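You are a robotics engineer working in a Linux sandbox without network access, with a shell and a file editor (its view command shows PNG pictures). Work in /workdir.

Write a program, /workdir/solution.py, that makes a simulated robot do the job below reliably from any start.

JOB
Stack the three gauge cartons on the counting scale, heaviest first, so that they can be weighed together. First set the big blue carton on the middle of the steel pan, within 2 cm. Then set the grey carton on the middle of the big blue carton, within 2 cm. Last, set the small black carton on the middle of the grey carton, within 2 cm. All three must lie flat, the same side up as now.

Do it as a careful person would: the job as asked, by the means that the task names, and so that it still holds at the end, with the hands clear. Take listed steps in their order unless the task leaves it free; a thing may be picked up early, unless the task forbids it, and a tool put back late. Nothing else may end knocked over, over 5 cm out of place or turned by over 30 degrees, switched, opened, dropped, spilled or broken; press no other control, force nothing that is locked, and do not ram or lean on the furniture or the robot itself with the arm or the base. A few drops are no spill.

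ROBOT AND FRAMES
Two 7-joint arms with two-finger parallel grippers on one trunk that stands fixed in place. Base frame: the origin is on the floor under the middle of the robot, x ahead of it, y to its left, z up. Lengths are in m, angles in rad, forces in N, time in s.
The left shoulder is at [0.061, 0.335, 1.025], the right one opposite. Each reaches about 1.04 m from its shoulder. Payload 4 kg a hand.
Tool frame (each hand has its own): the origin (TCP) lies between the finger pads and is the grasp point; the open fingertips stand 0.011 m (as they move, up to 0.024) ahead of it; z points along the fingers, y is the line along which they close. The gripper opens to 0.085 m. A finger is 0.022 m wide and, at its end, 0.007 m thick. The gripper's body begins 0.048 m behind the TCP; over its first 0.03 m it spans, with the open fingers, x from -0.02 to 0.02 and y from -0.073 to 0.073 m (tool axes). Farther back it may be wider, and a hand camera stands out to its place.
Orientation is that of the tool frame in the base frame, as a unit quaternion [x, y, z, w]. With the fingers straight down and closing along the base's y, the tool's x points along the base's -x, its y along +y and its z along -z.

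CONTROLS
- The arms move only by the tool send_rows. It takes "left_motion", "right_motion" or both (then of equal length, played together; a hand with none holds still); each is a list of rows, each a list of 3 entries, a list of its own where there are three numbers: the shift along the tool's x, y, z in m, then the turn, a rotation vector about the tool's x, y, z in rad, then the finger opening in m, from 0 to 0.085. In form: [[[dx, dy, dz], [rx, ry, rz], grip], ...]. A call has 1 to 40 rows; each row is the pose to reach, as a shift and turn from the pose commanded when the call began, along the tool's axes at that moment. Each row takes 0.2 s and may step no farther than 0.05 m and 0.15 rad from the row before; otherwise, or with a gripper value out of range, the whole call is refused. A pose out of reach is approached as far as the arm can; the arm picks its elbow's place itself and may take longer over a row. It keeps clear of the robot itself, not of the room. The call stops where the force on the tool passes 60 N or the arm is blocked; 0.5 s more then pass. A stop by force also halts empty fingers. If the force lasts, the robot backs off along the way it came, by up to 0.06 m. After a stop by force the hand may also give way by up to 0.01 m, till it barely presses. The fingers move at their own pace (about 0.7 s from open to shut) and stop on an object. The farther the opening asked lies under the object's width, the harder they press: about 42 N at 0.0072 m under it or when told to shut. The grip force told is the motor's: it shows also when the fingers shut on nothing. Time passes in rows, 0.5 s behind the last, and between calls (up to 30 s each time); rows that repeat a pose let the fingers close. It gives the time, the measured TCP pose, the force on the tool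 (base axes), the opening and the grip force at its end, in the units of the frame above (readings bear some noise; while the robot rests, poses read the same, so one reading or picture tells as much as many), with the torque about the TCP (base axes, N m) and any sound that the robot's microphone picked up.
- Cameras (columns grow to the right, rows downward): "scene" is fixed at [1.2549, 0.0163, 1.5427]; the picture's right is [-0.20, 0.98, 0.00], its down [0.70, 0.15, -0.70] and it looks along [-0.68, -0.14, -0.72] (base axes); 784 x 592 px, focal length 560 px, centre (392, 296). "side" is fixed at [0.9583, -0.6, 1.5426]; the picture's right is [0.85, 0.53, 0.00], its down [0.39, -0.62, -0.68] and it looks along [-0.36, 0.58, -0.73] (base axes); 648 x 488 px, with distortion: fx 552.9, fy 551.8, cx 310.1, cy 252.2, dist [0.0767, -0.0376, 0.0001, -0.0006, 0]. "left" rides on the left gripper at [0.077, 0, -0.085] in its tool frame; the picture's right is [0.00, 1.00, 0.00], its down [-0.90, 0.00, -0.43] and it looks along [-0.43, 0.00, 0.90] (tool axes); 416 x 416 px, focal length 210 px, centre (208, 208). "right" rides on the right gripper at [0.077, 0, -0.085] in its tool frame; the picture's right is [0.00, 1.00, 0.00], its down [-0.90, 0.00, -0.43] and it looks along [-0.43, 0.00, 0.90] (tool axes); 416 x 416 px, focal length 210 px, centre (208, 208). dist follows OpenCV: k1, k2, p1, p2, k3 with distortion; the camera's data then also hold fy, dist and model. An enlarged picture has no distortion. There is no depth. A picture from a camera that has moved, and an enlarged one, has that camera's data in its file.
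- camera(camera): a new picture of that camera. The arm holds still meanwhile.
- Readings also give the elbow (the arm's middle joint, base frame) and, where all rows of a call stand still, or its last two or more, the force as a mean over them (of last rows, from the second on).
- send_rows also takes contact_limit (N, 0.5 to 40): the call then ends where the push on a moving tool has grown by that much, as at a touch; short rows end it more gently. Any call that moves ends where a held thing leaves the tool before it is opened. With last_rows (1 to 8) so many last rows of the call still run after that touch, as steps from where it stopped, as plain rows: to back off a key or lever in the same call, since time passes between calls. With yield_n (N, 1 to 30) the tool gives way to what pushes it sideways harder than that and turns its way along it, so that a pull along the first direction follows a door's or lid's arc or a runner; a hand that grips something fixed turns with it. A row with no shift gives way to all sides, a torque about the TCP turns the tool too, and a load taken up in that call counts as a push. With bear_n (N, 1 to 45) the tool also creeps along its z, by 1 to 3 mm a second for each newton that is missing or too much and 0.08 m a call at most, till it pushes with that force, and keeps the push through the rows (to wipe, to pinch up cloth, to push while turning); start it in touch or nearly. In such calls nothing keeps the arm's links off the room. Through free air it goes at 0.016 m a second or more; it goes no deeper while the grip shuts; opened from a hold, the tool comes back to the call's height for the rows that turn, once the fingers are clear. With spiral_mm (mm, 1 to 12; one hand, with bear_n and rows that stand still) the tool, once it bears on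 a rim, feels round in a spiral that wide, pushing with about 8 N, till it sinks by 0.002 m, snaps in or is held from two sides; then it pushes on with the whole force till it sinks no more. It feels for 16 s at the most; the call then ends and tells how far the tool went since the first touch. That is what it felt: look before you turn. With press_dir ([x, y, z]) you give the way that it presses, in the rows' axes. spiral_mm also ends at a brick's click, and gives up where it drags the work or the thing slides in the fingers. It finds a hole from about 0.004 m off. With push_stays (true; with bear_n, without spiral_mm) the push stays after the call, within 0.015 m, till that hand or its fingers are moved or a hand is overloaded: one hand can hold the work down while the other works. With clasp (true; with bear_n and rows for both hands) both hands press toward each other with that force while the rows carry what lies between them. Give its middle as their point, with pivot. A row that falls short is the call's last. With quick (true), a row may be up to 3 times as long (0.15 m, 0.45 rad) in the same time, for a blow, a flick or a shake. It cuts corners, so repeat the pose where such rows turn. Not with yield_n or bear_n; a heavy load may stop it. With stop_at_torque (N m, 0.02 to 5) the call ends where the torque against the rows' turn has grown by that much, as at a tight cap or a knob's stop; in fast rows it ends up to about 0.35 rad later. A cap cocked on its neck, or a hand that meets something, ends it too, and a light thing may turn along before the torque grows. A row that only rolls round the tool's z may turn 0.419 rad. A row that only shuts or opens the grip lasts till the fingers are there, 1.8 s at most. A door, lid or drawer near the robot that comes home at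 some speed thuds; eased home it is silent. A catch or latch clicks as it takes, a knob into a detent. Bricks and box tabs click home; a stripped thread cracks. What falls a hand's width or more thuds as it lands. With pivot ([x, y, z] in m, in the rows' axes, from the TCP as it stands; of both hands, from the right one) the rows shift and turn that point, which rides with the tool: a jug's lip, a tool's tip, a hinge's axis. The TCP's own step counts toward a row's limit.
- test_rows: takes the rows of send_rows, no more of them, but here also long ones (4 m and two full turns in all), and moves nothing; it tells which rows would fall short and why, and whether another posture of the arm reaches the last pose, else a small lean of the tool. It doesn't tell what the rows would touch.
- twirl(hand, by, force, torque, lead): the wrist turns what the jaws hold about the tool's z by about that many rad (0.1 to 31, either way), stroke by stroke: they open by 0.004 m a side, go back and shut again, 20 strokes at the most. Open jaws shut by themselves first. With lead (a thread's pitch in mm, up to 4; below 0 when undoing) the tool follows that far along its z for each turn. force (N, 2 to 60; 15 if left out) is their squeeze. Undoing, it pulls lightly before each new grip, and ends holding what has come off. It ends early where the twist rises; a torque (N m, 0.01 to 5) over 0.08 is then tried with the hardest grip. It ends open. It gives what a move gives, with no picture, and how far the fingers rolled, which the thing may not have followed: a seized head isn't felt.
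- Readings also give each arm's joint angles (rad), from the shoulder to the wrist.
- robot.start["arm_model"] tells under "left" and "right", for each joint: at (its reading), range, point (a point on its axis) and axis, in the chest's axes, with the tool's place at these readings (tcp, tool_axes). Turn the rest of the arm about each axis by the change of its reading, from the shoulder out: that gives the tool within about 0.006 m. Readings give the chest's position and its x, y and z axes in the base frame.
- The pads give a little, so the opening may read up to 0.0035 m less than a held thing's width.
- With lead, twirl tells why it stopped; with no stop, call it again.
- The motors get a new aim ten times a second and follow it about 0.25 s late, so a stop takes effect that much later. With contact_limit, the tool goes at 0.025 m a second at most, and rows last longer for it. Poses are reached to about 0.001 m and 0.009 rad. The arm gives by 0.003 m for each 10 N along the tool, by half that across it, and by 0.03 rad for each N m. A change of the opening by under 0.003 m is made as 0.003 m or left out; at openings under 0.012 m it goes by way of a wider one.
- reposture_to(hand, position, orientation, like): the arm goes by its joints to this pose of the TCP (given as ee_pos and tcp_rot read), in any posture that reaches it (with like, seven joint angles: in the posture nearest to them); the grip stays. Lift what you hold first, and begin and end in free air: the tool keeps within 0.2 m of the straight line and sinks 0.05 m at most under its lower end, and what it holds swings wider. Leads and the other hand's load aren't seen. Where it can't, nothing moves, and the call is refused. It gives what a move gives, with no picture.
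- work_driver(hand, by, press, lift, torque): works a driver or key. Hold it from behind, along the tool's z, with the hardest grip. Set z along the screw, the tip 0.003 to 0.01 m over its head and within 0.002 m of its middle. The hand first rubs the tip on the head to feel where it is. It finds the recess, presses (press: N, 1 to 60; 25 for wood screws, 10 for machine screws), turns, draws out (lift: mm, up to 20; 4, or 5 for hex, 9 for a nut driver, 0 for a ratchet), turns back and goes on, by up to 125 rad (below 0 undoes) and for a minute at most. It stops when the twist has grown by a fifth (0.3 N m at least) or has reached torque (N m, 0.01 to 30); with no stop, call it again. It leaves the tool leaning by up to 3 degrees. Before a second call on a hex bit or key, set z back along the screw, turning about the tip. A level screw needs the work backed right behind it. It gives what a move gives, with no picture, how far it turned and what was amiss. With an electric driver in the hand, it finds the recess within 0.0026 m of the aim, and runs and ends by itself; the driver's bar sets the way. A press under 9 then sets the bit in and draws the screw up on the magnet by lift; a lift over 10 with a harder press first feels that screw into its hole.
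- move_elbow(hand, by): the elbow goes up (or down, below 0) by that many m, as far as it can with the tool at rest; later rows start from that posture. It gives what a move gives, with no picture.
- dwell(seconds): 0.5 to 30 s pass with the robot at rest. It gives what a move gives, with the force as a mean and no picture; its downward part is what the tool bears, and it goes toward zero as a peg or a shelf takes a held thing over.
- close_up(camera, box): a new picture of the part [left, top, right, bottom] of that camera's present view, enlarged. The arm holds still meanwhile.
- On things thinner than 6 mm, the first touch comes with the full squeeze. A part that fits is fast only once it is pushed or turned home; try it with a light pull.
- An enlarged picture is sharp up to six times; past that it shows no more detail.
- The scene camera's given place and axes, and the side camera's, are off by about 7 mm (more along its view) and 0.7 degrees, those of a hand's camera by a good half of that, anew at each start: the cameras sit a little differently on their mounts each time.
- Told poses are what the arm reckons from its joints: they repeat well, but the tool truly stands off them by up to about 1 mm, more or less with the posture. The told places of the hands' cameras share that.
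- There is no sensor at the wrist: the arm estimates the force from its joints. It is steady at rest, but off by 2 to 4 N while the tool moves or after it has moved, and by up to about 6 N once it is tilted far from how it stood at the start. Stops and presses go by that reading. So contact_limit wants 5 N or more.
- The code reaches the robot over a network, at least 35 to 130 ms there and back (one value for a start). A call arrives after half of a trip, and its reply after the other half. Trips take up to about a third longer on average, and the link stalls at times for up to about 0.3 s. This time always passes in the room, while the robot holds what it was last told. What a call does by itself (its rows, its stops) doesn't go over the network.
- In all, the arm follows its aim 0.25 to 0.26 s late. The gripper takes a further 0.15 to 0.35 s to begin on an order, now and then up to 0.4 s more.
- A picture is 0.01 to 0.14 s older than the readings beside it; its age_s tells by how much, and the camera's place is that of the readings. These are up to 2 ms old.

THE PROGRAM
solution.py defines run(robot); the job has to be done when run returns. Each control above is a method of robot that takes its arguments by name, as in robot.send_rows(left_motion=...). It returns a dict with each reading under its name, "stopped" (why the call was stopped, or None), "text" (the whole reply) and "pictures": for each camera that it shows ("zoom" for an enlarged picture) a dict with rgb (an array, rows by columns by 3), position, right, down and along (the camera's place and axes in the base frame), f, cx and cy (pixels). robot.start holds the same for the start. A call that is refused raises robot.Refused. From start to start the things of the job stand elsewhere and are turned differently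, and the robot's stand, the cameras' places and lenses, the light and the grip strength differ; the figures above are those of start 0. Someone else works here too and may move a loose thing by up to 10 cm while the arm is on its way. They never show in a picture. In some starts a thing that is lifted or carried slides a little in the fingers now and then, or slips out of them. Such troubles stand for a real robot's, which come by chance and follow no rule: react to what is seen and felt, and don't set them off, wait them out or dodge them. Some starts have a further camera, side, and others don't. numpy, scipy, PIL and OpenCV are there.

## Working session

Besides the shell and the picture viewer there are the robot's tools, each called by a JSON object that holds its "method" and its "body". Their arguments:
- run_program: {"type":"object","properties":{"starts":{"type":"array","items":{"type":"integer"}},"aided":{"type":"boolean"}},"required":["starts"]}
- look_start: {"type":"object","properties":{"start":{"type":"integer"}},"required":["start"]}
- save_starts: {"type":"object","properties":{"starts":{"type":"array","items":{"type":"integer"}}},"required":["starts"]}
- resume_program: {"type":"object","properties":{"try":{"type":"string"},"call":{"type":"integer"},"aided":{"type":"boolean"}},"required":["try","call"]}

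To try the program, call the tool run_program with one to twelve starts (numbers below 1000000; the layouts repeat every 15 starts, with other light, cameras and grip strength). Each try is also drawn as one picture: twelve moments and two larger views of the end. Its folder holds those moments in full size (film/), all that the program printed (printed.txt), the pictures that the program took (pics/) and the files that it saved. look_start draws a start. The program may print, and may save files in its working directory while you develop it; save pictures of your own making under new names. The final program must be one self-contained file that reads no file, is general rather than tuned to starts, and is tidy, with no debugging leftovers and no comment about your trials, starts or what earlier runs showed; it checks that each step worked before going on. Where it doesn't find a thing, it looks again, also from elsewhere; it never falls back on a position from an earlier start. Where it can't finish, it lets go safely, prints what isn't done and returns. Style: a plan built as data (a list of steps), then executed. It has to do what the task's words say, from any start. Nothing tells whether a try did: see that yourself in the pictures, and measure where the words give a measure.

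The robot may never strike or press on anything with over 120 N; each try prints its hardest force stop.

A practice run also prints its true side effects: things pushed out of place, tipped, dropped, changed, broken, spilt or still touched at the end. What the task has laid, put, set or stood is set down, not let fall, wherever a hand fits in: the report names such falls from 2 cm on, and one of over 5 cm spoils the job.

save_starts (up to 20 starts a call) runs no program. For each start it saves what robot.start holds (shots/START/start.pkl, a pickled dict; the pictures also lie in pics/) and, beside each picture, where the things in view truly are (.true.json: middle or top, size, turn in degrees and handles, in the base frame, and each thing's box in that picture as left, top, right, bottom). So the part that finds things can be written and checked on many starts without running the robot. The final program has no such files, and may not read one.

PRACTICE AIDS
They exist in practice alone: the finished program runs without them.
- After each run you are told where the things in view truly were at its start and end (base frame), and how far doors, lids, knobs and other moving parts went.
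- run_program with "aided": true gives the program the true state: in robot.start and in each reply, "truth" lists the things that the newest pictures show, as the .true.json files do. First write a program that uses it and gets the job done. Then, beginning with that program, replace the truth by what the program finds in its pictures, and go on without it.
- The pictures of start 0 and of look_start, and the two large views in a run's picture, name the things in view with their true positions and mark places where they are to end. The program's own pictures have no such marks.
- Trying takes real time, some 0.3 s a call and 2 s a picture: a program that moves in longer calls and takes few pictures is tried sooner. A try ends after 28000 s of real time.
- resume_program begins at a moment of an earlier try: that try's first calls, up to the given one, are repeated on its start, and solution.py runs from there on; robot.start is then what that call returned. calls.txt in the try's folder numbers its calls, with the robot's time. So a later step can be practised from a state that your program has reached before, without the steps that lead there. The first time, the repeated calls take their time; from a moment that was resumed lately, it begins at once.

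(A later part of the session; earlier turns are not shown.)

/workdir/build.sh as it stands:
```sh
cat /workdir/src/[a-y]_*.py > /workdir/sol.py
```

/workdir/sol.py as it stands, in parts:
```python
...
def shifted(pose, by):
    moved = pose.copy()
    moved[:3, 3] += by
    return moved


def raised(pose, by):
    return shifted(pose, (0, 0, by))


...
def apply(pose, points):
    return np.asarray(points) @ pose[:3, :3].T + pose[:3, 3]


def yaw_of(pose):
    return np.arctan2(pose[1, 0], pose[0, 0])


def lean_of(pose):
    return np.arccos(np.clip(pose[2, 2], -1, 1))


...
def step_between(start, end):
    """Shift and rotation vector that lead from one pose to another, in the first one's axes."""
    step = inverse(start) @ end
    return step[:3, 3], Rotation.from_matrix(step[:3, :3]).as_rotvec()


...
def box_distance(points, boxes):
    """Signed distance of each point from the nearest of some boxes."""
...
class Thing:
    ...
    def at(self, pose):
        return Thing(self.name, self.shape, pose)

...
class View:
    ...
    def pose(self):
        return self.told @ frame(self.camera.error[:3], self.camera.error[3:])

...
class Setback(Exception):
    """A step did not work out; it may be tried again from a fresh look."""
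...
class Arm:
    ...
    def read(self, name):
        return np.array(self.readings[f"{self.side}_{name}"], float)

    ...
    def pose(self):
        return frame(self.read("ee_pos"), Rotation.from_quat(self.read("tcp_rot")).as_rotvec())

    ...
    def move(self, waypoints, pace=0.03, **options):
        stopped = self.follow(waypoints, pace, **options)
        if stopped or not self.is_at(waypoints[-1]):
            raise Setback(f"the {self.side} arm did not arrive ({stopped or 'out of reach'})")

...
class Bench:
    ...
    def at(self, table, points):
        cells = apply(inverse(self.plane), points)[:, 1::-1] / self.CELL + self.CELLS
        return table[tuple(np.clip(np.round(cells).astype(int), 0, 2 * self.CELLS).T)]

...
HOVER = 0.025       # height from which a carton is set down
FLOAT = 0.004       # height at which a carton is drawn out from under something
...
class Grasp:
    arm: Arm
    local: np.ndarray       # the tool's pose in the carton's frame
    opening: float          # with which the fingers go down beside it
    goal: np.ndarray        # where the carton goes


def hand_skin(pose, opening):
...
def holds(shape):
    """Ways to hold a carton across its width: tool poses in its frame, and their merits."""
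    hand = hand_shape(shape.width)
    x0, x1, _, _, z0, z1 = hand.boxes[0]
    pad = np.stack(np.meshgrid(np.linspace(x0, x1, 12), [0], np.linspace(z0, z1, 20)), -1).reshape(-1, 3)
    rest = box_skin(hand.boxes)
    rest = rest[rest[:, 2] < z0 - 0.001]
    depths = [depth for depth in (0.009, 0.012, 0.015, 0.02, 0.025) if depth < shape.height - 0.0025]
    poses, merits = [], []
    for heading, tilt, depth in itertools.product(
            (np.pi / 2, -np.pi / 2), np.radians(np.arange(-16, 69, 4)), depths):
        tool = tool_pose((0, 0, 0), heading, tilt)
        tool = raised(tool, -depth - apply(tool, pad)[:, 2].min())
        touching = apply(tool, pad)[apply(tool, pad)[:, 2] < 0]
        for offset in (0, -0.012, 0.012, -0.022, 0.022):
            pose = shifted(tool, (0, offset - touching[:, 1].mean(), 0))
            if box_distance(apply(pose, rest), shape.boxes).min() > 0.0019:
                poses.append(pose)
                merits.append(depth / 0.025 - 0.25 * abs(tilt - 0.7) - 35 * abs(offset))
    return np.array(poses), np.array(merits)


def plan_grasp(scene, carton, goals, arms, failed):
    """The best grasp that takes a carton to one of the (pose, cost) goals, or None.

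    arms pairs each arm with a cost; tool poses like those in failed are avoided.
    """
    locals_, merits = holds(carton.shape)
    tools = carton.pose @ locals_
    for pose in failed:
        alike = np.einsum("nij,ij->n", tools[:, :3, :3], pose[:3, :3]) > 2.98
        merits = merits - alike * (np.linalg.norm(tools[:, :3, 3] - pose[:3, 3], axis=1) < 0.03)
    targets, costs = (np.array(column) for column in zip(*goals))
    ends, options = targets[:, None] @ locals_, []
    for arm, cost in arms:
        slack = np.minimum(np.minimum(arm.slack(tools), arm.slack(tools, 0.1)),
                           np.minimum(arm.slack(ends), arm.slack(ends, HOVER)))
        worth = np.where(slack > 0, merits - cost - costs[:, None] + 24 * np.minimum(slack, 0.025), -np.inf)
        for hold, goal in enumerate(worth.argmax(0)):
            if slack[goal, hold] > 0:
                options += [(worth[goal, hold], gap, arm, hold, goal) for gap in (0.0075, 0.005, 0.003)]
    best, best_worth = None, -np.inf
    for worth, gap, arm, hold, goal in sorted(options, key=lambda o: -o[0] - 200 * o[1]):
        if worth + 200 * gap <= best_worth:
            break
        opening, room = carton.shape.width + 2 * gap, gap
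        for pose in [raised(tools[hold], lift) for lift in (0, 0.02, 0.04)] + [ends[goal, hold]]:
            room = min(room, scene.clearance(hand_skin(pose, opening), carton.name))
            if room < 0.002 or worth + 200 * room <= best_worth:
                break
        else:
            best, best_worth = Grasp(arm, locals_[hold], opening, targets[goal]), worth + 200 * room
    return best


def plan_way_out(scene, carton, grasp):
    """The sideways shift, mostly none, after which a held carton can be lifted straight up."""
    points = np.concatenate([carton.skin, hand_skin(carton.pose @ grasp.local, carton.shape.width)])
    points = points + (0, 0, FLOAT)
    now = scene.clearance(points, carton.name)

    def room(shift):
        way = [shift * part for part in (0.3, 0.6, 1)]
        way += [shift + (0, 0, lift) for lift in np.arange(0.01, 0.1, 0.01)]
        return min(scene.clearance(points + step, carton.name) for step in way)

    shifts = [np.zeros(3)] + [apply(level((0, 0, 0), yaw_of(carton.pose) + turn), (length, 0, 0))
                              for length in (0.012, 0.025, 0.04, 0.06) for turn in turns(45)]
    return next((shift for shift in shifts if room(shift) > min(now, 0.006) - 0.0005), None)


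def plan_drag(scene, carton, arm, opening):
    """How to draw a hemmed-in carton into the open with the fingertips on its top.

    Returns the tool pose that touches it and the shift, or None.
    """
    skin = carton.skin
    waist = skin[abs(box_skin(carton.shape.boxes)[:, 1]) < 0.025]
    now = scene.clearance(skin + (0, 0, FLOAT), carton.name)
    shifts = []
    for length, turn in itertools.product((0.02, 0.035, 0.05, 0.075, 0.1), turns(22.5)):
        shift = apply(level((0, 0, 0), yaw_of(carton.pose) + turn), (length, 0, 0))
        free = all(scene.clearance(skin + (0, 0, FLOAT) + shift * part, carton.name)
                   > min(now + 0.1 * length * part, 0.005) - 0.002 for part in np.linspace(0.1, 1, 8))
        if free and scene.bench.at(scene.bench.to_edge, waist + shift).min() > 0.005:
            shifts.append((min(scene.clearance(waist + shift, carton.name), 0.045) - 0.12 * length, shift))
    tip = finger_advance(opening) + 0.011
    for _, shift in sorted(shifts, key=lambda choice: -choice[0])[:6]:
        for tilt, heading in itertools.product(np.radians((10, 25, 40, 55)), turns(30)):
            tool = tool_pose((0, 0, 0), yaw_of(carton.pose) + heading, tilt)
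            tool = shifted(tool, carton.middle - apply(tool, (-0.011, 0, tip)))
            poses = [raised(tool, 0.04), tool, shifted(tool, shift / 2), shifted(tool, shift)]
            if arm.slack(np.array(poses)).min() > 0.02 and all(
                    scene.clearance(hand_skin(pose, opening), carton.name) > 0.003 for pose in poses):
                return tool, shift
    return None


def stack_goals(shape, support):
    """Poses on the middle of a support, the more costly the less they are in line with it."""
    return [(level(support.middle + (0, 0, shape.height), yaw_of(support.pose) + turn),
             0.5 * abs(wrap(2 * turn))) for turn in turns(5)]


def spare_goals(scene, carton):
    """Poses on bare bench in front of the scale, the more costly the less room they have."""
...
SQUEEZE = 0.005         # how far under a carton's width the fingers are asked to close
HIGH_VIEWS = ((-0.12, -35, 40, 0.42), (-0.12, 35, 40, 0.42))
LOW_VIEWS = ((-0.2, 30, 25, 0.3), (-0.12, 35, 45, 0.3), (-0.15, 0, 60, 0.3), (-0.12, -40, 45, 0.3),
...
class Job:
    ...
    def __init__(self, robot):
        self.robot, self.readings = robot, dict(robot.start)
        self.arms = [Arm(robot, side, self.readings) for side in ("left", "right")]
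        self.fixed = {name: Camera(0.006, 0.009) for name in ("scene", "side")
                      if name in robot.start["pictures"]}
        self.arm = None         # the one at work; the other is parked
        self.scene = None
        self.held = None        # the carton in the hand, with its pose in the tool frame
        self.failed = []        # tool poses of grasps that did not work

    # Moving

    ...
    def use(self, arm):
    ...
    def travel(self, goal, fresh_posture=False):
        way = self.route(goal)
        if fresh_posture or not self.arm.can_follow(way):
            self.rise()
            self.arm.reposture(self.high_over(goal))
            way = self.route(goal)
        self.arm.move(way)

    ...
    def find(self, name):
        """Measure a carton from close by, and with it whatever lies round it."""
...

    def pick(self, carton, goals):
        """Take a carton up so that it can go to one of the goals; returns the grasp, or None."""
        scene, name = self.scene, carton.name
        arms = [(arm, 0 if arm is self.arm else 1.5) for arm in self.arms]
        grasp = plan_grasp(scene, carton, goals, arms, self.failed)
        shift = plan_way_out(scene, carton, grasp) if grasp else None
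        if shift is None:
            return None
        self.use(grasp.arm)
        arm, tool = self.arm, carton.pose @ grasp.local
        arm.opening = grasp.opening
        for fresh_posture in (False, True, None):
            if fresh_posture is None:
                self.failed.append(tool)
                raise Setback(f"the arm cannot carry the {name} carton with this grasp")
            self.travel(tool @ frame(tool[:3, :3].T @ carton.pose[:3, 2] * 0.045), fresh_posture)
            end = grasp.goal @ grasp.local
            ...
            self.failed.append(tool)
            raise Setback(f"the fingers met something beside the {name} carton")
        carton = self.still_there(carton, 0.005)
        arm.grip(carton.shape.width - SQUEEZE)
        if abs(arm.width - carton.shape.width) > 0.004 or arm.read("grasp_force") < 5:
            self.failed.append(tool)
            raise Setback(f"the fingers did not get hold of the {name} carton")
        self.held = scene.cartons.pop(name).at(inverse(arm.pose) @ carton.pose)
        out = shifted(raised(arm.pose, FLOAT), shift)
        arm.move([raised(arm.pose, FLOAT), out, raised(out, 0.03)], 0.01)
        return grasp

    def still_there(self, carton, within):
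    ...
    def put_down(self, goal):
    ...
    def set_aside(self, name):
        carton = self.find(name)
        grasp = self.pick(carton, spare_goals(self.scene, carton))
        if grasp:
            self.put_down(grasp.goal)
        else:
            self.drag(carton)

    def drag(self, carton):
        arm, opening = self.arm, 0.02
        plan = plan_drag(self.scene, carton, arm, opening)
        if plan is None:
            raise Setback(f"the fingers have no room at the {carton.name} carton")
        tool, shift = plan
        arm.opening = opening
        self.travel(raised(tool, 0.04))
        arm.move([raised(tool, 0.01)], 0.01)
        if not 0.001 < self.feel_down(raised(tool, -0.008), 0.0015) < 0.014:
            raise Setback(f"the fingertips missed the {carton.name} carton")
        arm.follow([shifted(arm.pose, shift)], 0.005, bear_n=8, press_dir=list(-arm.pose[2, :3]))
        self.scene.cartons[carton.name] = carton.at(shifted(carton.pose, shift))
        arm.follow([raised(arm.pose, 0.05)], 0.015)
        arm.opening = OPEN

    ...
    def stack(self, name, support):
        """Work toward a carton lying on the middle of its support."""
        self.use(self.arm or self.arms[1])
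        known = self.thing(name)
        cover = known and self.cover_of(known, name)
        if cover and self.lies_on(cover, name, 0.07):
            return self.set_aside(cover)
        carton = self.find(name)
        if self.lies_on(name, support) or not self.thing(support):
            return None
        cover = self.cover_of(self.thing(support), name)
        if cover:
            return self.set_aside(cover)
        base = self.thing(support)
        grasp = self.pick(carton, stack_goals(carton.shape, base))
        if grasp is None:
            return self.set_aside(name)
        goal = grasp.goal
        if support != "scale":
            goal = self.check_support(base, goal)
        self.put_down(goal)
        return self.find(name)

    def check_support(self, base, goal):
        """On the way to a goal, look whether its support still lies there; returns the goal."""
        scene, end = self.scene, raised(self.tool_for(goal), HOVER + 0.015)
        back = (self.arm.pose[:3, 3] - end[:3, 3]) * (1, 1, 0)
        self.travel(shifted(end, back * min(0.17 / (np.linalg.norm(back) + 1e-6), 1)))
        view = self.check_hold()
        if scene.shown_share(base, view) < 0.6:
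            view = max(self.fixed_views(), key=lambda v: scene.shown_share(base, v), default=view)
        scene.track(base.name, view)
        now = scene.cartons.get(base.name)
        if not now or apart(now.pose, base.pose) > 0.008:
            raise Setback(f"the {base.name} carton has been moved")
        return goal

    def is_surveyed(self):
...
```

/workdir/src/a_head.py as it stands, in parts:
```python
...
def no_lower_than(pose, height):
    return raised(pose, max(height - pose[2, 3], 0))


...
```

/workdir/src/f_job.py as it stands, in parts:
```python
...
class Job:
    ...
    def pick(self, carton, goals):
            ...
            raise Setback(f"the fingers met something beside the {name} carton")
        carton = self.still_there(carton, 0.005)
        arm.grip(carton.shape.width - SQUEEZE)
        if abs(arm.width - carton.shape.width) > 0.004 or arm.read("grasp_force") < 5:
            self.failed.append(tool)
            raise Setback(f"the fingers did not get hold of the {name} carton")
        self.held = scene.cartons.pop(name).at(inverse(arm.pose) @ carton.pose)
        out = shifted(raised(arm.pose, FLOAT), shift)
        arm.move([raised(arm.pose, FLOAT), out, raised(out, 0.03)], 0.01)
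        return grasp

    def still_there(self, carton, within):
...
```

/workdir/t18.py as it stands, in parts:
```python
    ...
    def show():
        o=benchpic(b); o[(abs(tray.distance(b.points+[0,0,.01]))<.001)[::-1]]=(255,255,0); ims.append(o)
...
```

```bash
cd /workdir; python - <<'E'
e=open('src/e_plan.py').read()
e=e.replace('''    goal: np.ndarray        # where the carton goes
''','''    goal: np.ndarray        # where the carton goes
    way_out: np.ndarray     # the sideways shift before it is lifted
''')
e=e.replace('''            if box_distance(apply(pose, rest), shape.boxes).min() > 0.0019:''','''            body = apply(pose, rest)
            if box_distance(body, shape.boxes).min() > 0.0019 and body[:, 2].min() > 0.007 - shape.height:''')
e=e.replace("def plan_grasp(scene, carton, goals, arms, failed):","def plan_grasp(scene, carton, goals, arms, failed, least):")
e=e.replace("    arms pairs each arm with a cost; tool poses like those in failed are avoided.\n","    arms pairs each arm with a cost. Tool poses like those in failed are avoided, and grasps\n    that are worth less than least are left out.\n")
e=e.replace("24 * np.minimum(slack, 0.025)","33 * np.minimum(slack, 0.018)").replace("best, best_worth = None, -np.inf","best, best_worth = None, least")
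e=e.replace('''            best, best_worth = Grasp(arm, locals_[hold], opening, targets[goal]), worth + 200 * room
    return best
''','''            best, best_worth = (arm, locals_[hold], opening, targets[goal]), worth + 200 * room
    way_out = plan_way_out(scene, carton, best[1]) if best else None
    return None if way_out is None else Grasp(*best, way_out)
''')
e=e.replace("def plan_way_out(scene, carton, grasp):","def plan_way_out(scene, carton, hold):").replace("carton.pose @ grasp.local, carton.shape.width","carton.pose @ hold, carton.shape.width")
e=e.replace('''        if free and scene.bench.at(scene.bench.to_edge, waist + shift).min() > 0.005:''','''        before, after = scene.bench.at(scene.bench.to_edge, carton.middle + [0 * shift, shift])
        if free and after > min(before - 0.003, 0.035):''')
open('src/e_plan.py','w').write(e)
f=open('src/f_job.py').read()
i=f.index('    def pick(self'); j=f.index('        self.use(grasp.arm)')
f=f[:i]+'''    def take(self, carton, goals):
        """Take a carton up and return the goal that suits the grasp.

        Where there is no good grasp, the carton is only brought into the open: returns None.
        """
        arms = [(arm, 0 if arm is self.arm else 1.5) for arm in self.arms]
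        least = -np.inf if carton.name in self.eased else GOOD_GRASP
        grasp = plan_grasp(self.scene, carton, goals, arms, self.failed, least)
        if grasp:
            self.pick(carton, grasp)
            return grasp.goal
        self.eased.add(carton.name)
        spare = spare_goals(self.scene, carton)
        grasp = plan_grasp(self.scene, carton, spare, arms, self.failed, GOOD_GRASP)
        drag = None if grasp else plan_drag(self.scene, carton, self.arm, DRAG_OPENING)
        if drag:
            self.drag(carton, *drag)
            return None
        grasp = grasp or plan_grasp(self.scene, carton, spare, arms, self.failed, -np.inf)
        if not grasp:
            raise Setback(f"the fingers have no room at the {carton.name} carton")
        self.pick(carton, grasp)
        self.put_down(grasp.goal)
        return None

    def pick(self, carton, grasp):
        scene, name = self.scene, carton.name
'''+f[j:]
f=f.replace("out = shifted(raised(arm.pose, FLOAT), shift)","out = shifted(raised(arm.pose, FLOAT), grasp.way_out)").replace("0.03)], 0.01)\n        return grasp\n","0.03)], 0.01)\n")
i=f.index('        grasp = self.pick(carton, spare_goals'); j=f.index('        self.travel(raised(tool, 0.04))')
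f=f[:i]+'''        goal = self.take(carton, spare_goals(self.scene, carton))
        if self.held:
            self.put_down(goal)

    def drag(self, carton, tool, shift):
        arm = self.arm
        arm.opening = DRAG_OPENING
'''+f[j:]
i=f.index('        grasp = self.pick(carton, stack_goals'); j=f.index('    def check_support')
f=f[:i]+'''        goal = self.take(carton, stack_goals(carton.shape, base))
        if self.held:
            if support != "scale":
                self.check_support(base, goal)
            self.put_down(goal)
            self.find(name)
        return None

'''+f[j:]
f=f.replace('still lies there; returns the goal."""','still lies there."""').replace('''has been moved")
        return goal
''','''has been moved")
''')
f=f.replace("HIGH_VIEWS = (","GOOD_GRASP = 1.3        # worth under which a carton is first brought into the open\nDRAG_OPENING = 0.02\nHIGH_VIEWS = (")
f=f.replace("        self.failed = []        # tool poses of grasps that did not work\n","        self.failed = []        # tool poses of grasps that did not work\n        self.eased = set()      # cartons that have been brought into the open\n")
open('src/f_job.py','w').write(f)
E
cat > x_dbg.py <<'E'


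# ---- development wrapper
import pickle, time, traceback
_run=run
def run(robot):
    LOG=[]; out=open('dbg.txt','w'); TR={}; np.set_printoptions(precision=1,suppress=True,linewidth=200); J=[]
    def say(*a): print(*a,file=out,flush=True)
    def upd(r):
        for t in r.get('truth') or []:
            if t['name']=='gauge carton': h=min(t['size']); TR['blue' if h>.04 else 'grey' if h>.026 else 'black']=t
    def terr(c):
        t=TR.get(c.name)
        if not t: return ''
        mid=apply(c.pose,(0,-.004 if c.name=='blue' else 0,-c.shape.height/2)); return f" err{(mid-t['centre'])@c.pose[:3,:3]*1000} tilt {t.get('tilt')}/{np.degrees(lean_of(c.pose)):.0f}"
    class R:
        Refused=robot.Refused; start=robot.start
        def __getattr__(s,n):
            def f(**k):
                r=getattr(robot,n)(**k); upd(r); job=J[0]
                if n=='camera':
                    LOG.append(dict(camera=k['camera'],pic=r['pictures'][k['camera']],truth=r.get('truth'),reading={a:b for a,b in job.readings.items() if a not in('pictures','truth','arm_model')})); say(f'    pic#{len(LOG)-1}',k['camera'])
                elif n=='test_rows':
                    if 'every row' not in r['text']: say('    TEST',r['text'])
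                else:
                    h=k.get('hand') or ('left' if 'left_motion' in k else 'right')
                    if r['stopped'] or n!='send_rows' or len(k)>1 or r[h+'_grasp_force']>3:
                        say('   ',n[:4],h[0],f"t{r['t']:.0f}",np.array(r[h+'_ee_pos'])*1000,'w',r[h+'_width'],'g',r[h+'_grasp_force'],'f',r[h+'_force'],(r['stopped'] or '')[:90],*[(a,b) for a,b in r.items() if 'sound' in a or 'heard' in a])
                return r
            return f
    def spy(cls,n,show):
        o=getattr(cls,n)
        def f(self,*a,**k):
            try: r=o(self,*a,**k)
            except Setback as e: say(f'  !{n}: {e}'); raise
            s=show(self,a,r)
            if s is not None: say(' ',n,s)
            return r
        setattr(cls,n,f); return cls,n,o
    def pre(cls,n,show):
        o=getattr(cls,n)
        def f(self,*a,**k): say(n.upper(),show(self,a),f'cpu{time.process_time()-c0:.0f}'); return o(self,*a,**k)
        setattr(cls,n,f); return cls,n,o
    c0=time.process_time()
    m=lambda s,a,r:f"{getattr(a[0],'name',a[0])} {np.array(s.last)*100} "+(f"{r.middle*1000} yaw{np.degrees(yaw_of(r.pose)):.0f}{terr(r)}" if r else 'NONE')
    undo=[spy(Job,'__init__',lambda s,a,r:J.append(s)),spy(Scene,'measure',m),spy(Scene,'measure_held',lambda s,a,r:m(s,a,r)+(f" slide{np.r_[step_between(a[0].pose,r.pose)[0]*1000,np.degrees(step_between(a[0].pose,r.pose)[1])]}" if r else '')),
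      spy(Job,'inspect',lambda s,a,r:f'{r} {s.scene and s.scene.scale.middle*1000} {s.arm.camera.error*1000}'),spy(Job,'feel_down',lambda s,a,r:f'{r*1000:.1f}'),
      pre(Job,'pick',lambda s,a:f"{a[0].name} {a[1].arm.side} tilt{np.degrees(np.arctan2(a[1].local[1,2],-a[1].local[2,2])):.0f} {a[1].local[:3,3]*1000} open{a[1].opening:.3f} out{a[1].way_out*1000} goal{a[1].goal[:3,3]*1000}"),
      pre(Job,'find',lambda s,a:a[0]),pre(Job,'drag',lambda s,a:f'{a[0].name} {a[2]*1000}'),pre(Job,'put_down',lambda s,a:a[0][:3,3]*1000),pre(Job,'recover',lambda s,a:''),pre(Job,'park',lambda s,a:a[0].side)]
    upd(robot.start)
    try: _run(R())
    finally:
        for cls,n,o in undo: setattr(cls,n,o)
        say('END cpu',time.process_time()-c0); pickle.dump(LOG,open('log.pkl','wb'))
        if J and J[0].scene: pickle.dump(J[0].scene.bench.strangeness.astype(np.float16),open('bench.pkl','wb'))
E
cat > dbg.sh <<'E'
cd /workdir; sh build.sh; cat sol.py x_dbg.py > solution.py; python -c "import solution"
E
sh dbg.sh; python -m pyflakes sol.py 2>/dev/null | head
```

```text
(no output)
```

{"method": "run_program", "body": {"starts": [0], "aided": true}}

```text
start 0: the program ran to its end; ended at 183 s after 133 calls; force stops 0; side effects: none; picture: runs/006_start0/film.png
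truly, at the start (base frame, m): gauge carton middle [0.525, -0.097, 0.822], turned -45.0 degrees; counting scale pan top [0.849, 0.029, 0.888], turned -45.0 degrees; gauge carton middle [0.632, -0.181, 0.817], turned -45.0 degrees; gauge carton middle [0.701, -0.372, 0.809], turned -45.0 degrees; counting scale tare button middle [0.639, -0.054, 0.847], slid to -0.0 (shut 0.0, open 0.003); counting scale one piece button middle [0.688, -0.104, 0.847], slid to -0.0 (shut 0.0, open 0.003)
truly, at the end (base frame, m): gauge carton middle [0.844, 0.024, 0.909], turned -45.0 degrees; counting scale pan top [0.849, 0.029, 0.887], turned -45.0 degrees; gauge carton middle [0.848, 0.028, 0.949], turned -45.0 degrees; gauge carton middle [0.847, 0.027, 0.975], turned -45.0 degrees
truly, parts that move: counting scale tare button slides from 0 (shut) to 3 (open) mm: -0 at the start, -0 to -0 on the way, -0 at the end; counting scale one piece button slides from 0 (shut) to 3 (open) mm: -0 at the start, -0 to -0 on the way, -0 at the end; counting scale power switch turns from 0 (shut) to 70 (open) degrees: 0 at the start, 0 to 0 on the way, 0 at the end; scale pan slides from -2 (shut) to 6 (open) mm: -0 at the start, -0 to 1.6 on the way, 1.2 at the end; first sorting bench top drawer slides from 0 (shut) to 380 (open) mm: 0 at the start, 0 to 0 on the way, 0 at the end; first sorting bench middle drawer slides from 0 (shut) to 380 (open) mm: 0 at the start, 0 to 0 on the way, 0 at the end
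set the black carton on the grey one: the right arm did not arrive (stopped in row 5 (right hand): the held thing left the tool; the commanded pose is now the measured one)
done
```

```bash
cd /workdir; cut -c1-190 runs/006_start0/dbg.txt | grep -v 'pic#'; cat runs/006_start0/printed.txt
```

```text
PARK left cpu0
PARK right cpu0
    repo r t26 [ 608.5  -90.8 1146.5] w 0.0853 g 0.1 f [-2.0, -0.3, -0.1] 
  measure blue [ 88.7 100. ] [529.7 -94.6 845.4] yaw-46 err[1.5 1.1 0.9] tilt 0/0
  measure grey [ 82.1 100. ] [ 631.7 -181.   834.4] yaw-46 err[-0.2 -0.2  0.4] tilt 0/0
  measure black [ 84.8 100. ] [ 700.5 -371.1  818.4] yaw-45 err[-1.   0.3  0.4] tilt 0/0
  inspect True [849.1  27.7 888.4] [-0.3  4.1  6.5 -3.   4.4  2.3]
FIND blue cpu23
  measure blue [85.7 97.8] [529.3 -95.1 845.4] yaw-45 err[1.6 0.4 0.9] tilt 0/0
  measure grey [82.3 93.3] [ 630.9 -181.3  834.4] yaw-46 err[-0.6 -0.9  0.4] tilt 0/0
PICK blue right tilt40 [ 0.  -1.7 -5.4] open0.085 out[0. 0. 0.] goal[849.1  27.7 933.4] cpu24
  measure blue [77.8 97.1] [529.6 -94.7 845.3] yaw-45 err[1.6 0.9 0.8] tilt 0/0
    send r t69 [528.8 -95.7 839.3] w 0.0853 g 0.1 f [-1.4, 2.6, -0.7] 
  feel_down -0.6
  measure blue [74.3 96.7] [529.4 -95.  845.3] yaw-46 err[1.6 0.5 0.8] tilt 0/0
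    send r t71 [528.3 -95.5 839.6] w 0.0692 g 20.0 f [-2.5, 2.4, -0.3] 
    send r t73 [528.8 -96.2 874.1] w 0.0692 g 19.8 f [-2.9, 1.8, -5.0] 
PUT_DOWN [849.1  27.7 933.4] cpu24
    send r t77 [848.   27.5 953.6] w 0.0692 g 19.5 f [-3.2, 0.9, -4.8] 
  measure_held blue [ 73.8 100. ] [849.2  28.  953.3] yaw-45 err[ 1.   2.5 -1.5] tilt 2/4 slide[ 0.2  0.1 -5.9  3.6  0.   0. ]
    send r t80 [847.4  28.  959.2] w 0.0692 g 19.7 f [-2.5, 2.4, -4.7] 
  measure_held blue [ 74.4 100. ] [848.4  28.8 959.2] yaw-45 err[ 1.   2.4 -1.3] tilt 2/0 slide[-0.2  0.1  0.3 -0.2  0.   0.1]
    send r t83 [848.2  26.9 945.1] w 0.0692 g 19.4 f [-3.0, 1.5, -3.8] 
    send r t86 [848.   27.2 930.8] w 0.0692 g 19.6 f [-2.0, 1.4, 0.0] stopped in row 13 (right hand): the force on the tool changed by as much as was asked; the
    send r t88 [847.7  27.2 930.9] w 0.0692 g 20.2 f [-2.7, 3.8, -0.4] stopped in row 4 (right hand): the force on the tool changed by as much as was asked; the 
  feel_down 5.2
FIND blue cpu27
  measure blue [87.5 97.8] [848.3  27.3 933.4] yaw-45 err[0.8 1.3 0.9] tilt 0/0
FIND grey cpu27
  measure grey [81.9 96.7] [ 631.3 -182.   834.4] yaw-45 err[ 0.2 -1.3  0.4] tilt 0/0
  measure black [ 83.3 100. ] [ 699.4 -371.2  818.4] yaw-45 err[-1.7 -0.5  0.4] tilt 0/0
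PICK grey right tilt40 [ 0.  -4.7 -1.8] open0.065 out[0. 0. 0.] goal[848.3  27.3 967.4] cpu28
  measure grey [ 76.1 100. ] [ 631.6 -181.8  834.4] yaw-45 err[ 0.3 -0.9  0.4] tilt 0/0
    send r t102 [ 628.  -185.4  832.5] w 0.0652 g 0.1 f [-0.5, 2.4, -1.0] 
  feel_down -0.1
  measure grey [ 70.8 100. ] [ 631.7 -182.1  834.4] yaw-45 err[ 0.6 -1.   0.4] tilt 0/0
    send r t104 [ 627.7 -186.1  833.3] w 0.0496 g 23.8 f [-0.8, 2.5, -0.5] 
    send r t106 [ 627.8 -186.   866.3] w 0.0496 g 23.8 f [-2.0, 0.8, -4.2] 
    send r t109 [ 721.2  -94.  1006. ] w 0.0496 g 23.5 f [-2.8, 0.6, -2.8] 
  measure_held grey [ 61.5 100. ] [ 725.1  -90.3 1000.4] yaw-45 err[ 0.3  1.1 -2.6] tilt 2/5 slide[ 0.2 -0.3 -6.7  4.9  0.1 -0. ]
  measure blue [89.9 97.8] [847.7  26.5 933.4] yaw-44 err[0.9 0.3 0.9] tilt 0/0
PUT_DOWN [848.3  27.3 967.4] cpu29
    send r t113 [845.3  23.4 997.8] w 0.0496 g 24.0 f [-1.9, 0.8, -1.1] 
  measure_held grey [ 62.9 100. ] [848.8  26.9 991.8] yaw-45 err[ 0.7 -0.  -2.1] tilt 1/2 slide[ 0.1 -0.  -0.1 -4.   0.  -0. ]
    send r t115 [844.8  23.6 998.5] w 0.0496 g 23.9 f [-1.4, 1.2, -2.9] 
  measure_held grey [ 63.1 100. ] [848.3  27.5 992.9] yaw-45 err[ 0.6 -0.1 -2.1] tilt 1/0 slide[-0.2  0.1  0.1  0.5  0.  -0. ]
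    send r t118 [844.4  22.9 984.5] w 0.0496 g 23.9 f [-1.2, 1.9, -2.8] 
    send r t121 [845.2  24.  970. ] w 0.0496 g 23.3 f [-1.4, 3.0, -0.7] stopped in row 13 (right hand): the force on the tool changed by as much as was asked; the
    send r t122 [844.4  23.9 969.3] w 0.0496 g 24.1 f [0.7, 2.0, 2.7] 
  feel_down 4.2
FIND grey cpu32
  measure grey [81.9 90. ] [847.9  27.5 967.4] yaw-45 err[ 0.3 -0.4  1.4] tilt 0/0
FIND black cpu32
  measure black [ 88.1 100. ] [ 701.  -372.4  818.4] yaw-45 err[ 0.2 -0.3  0.4] tilt 0/0
PICK black right tilt40 [ 0.  -7.   8.4] open0.064 out[0. 0. 0.] goal[847.9  27.5 985.4] cpu33
  measure black [66.  96.9] [ 701.2 -372.8  818.4] yaw-45 err[ 0.7 -0.4  0.4] tilt 0/0
    send r t138 [ 696.4 -378.3  826.3] w 0.064 g 0.0 f [-1.3, 1.5, 1.2] 
  feel_down -0.4
  measure black [ 46.6 100. ] [ 701.4 -372.4  818.3] yaw-45 err[0.5 0.  0.3] tilt 0/0
    send r t139 [ 696.  -378.3  826.8] w 0.0484 g 19.7 f [-1.6, 1.1, 1.0] 
    send r t141 [ 696.1 -377.9  861.5] w 0.0484 g 19.7 f [-3.0, 2.1, -4.6] 
    send r t143 [ 724.8 -301.7  926.3] w 0.044 g 0.0 f [-2.2, 1.3, -0.9] stopped in row 5 (right hand): the held thing left the tool; the commanded pose is now the
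RECOVER  cpu33
FIND black cpu33
  measure black [-10.8  50. ] NONE
  measure black [ 81.3 100. ] [ 716.2 -335.6  818.4] yaw-42 err[-0.1  0.4  0.4] tilt 0/0
  measure black [ 89.2 100. ] [ 716.1 -335.6  818.4] yaw-42 err[-0.1  0.4  0.4] tilt 0/0
PICK black right tilt40 [ 0.  -7.   8.4] open0.064 out[0. 0. 0.] goal[847.9  27.5 985.4] cpu34
  measure black [ 65.3 100. ] [ 716.1 -335.8  818.4] yaw-42 err[-0.1  0.2  0.4] tilt 0/0
    send r t155 [ 711.2 -341.4  826.4] w 0.0644 g 0.0 f [-2.4, 1.6, -0.2] 
  feel_down -0.3
  measure black [ 48.7 100. ] [ 716.  -335.9  818.3] yaw-42 err[-0.1  0.   0.3] tilt 0/0
    send r t156 [ 711.3 -341.4  826.7] w 0.0484 g 19.0 f [-2.5, 1.4, 0.1] 
    send r t158 [ 711.3 -341.3  860.8] w 0.0484 g 19.3 f [-4.0, 0.2, -1.6] 
    send r t161 [ 784.8 -137.  1032.7] w 0.0484 g 19.5 f [-3.5, 0.7, -0.8] 
  measure_held black [ 42.2 100. ] [ 789.8 -131.4 1021.9] yaw-45 err[ 0.2  1.  -2.1] tilt 0/0 slide[-0.3  0.4 -2.4  0.3 -0.1  0.3]
  measure grey [82.5 96.7] [848.2  26.5 967.4] yaw-45 err[ 1.2 -0.9  1.4] tilt 0/0
PUT_DOWN [847.9  27.5 985.4] cpu35
    send r t164 [ 842.1   22.2 1018.7] w 0.0484 g 19.5 f [-1.2, 1.6, -2.2] 
  measure_held black [48.1 96.3] [ 847.4   27.7 1007.4] yaw-45 err[ 0.5 -0.  -1.6] tilt 0/1 slide[ 0.1  0.1 -2.9 -1.5  0.   0.1]
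    send r t166 [ 843.4   22.4 1006.3] w 0.0484 g 19.0 f [-2.2, 0.9, 0.0] 
    send r t170 [842.4  21.2 993.2] w 0.0484 g 19.5 f [-2.3, 3.3, 1.7] stopped in row 14 (right hand): the force on the tool changed by as much as was asked; the
    send r t172 [842.6  21.  993. ] w 0.0484 g 19.7 f [-1.8, 3.7, 3.4] stopped in row 5 (right hand): the force on the tool changed by as much as was asked; the 
  feel_down 7.2
FIND black cpu36
  measure black [ 87.7 100. ] [847.6  26.  985.4] yaw-45 err[ 1.2 -0.3  1.4] tilt 0/0
PARK right cpu37
    repo r t183 [ 303.8 -441.9 1149.6] w 0.0853 g 0.0 f [0.7, 1.7, -2.0] 
END cpu 36.798390549
set the black carton on the grey one: the right arm did not arrive (stopped in row 5 (right hand): the held thing left the tool; the commanded pose is now the measured one)
done
```

View /workdir/runs/006_start0/film.png

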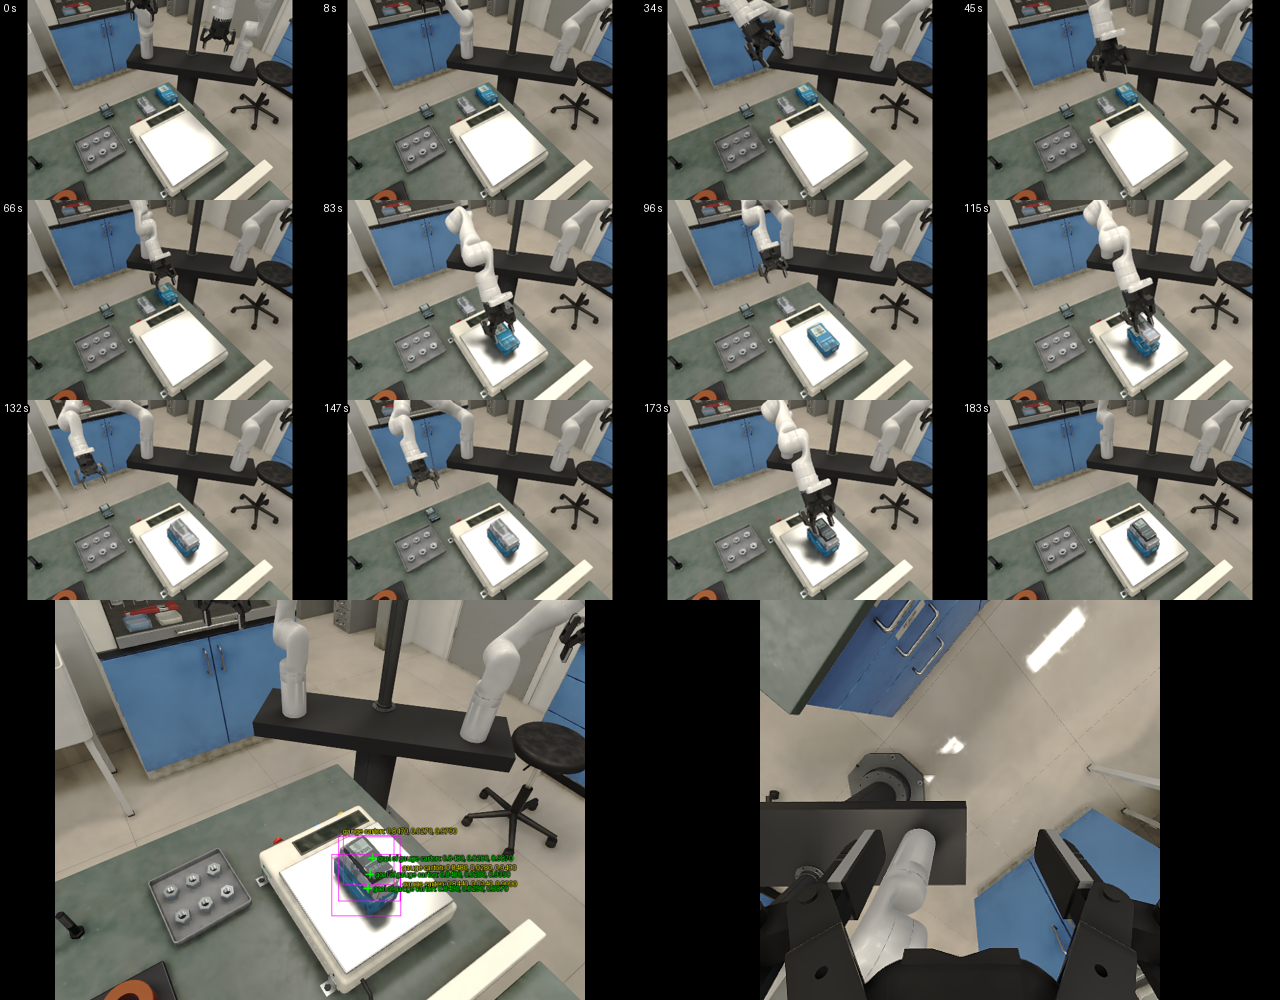

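```bash
cd /workdir; python - <<'E'
f=open('src/f_job.py').read()
f=f.replace("        arm.move([raised(arm.pose, FLOAT), out, raised(out, 0.03)], 0.01)\n","        arm.move([raised(arm.pose, FLOAT), out, raised(out, 0.03)], 0.01)\n        arm.move([no_lower_than(arm.pose, end[2, 3] + HOVER)], 0.02)\n")
open('src/f_job.py','w').write(f)
E
sh dbg.sh
cat > rep.py <<'E'
import sys,glob,re
for d in sorted(glob.glob(f'/workdir/runs/{sys.argv[1]}_*'),key=lambda d:int(d.split('start')[-1])):
    L=open(d+'/dbg.txt').read().splitlines(); print('==',d.split('/')[-1],L[-1])
    for l in L:
        s=l.strip(); m=re.search(r'slide\[(.*)\]',s)
        big=m and max(abs(float(v)) for v in m.group(1).split())>float(sys.argv[2] if len(sys.argv)>2 else 7)
        if s.startswith(('!','TEST','DRAG')) or 'NONE' in s or big or 'left the tool' in s and s.startswith('send') or s.startswith('PICK') and len(sys.argv)>3: print('  ',s[:170])
E
```

```text
(no output)
```

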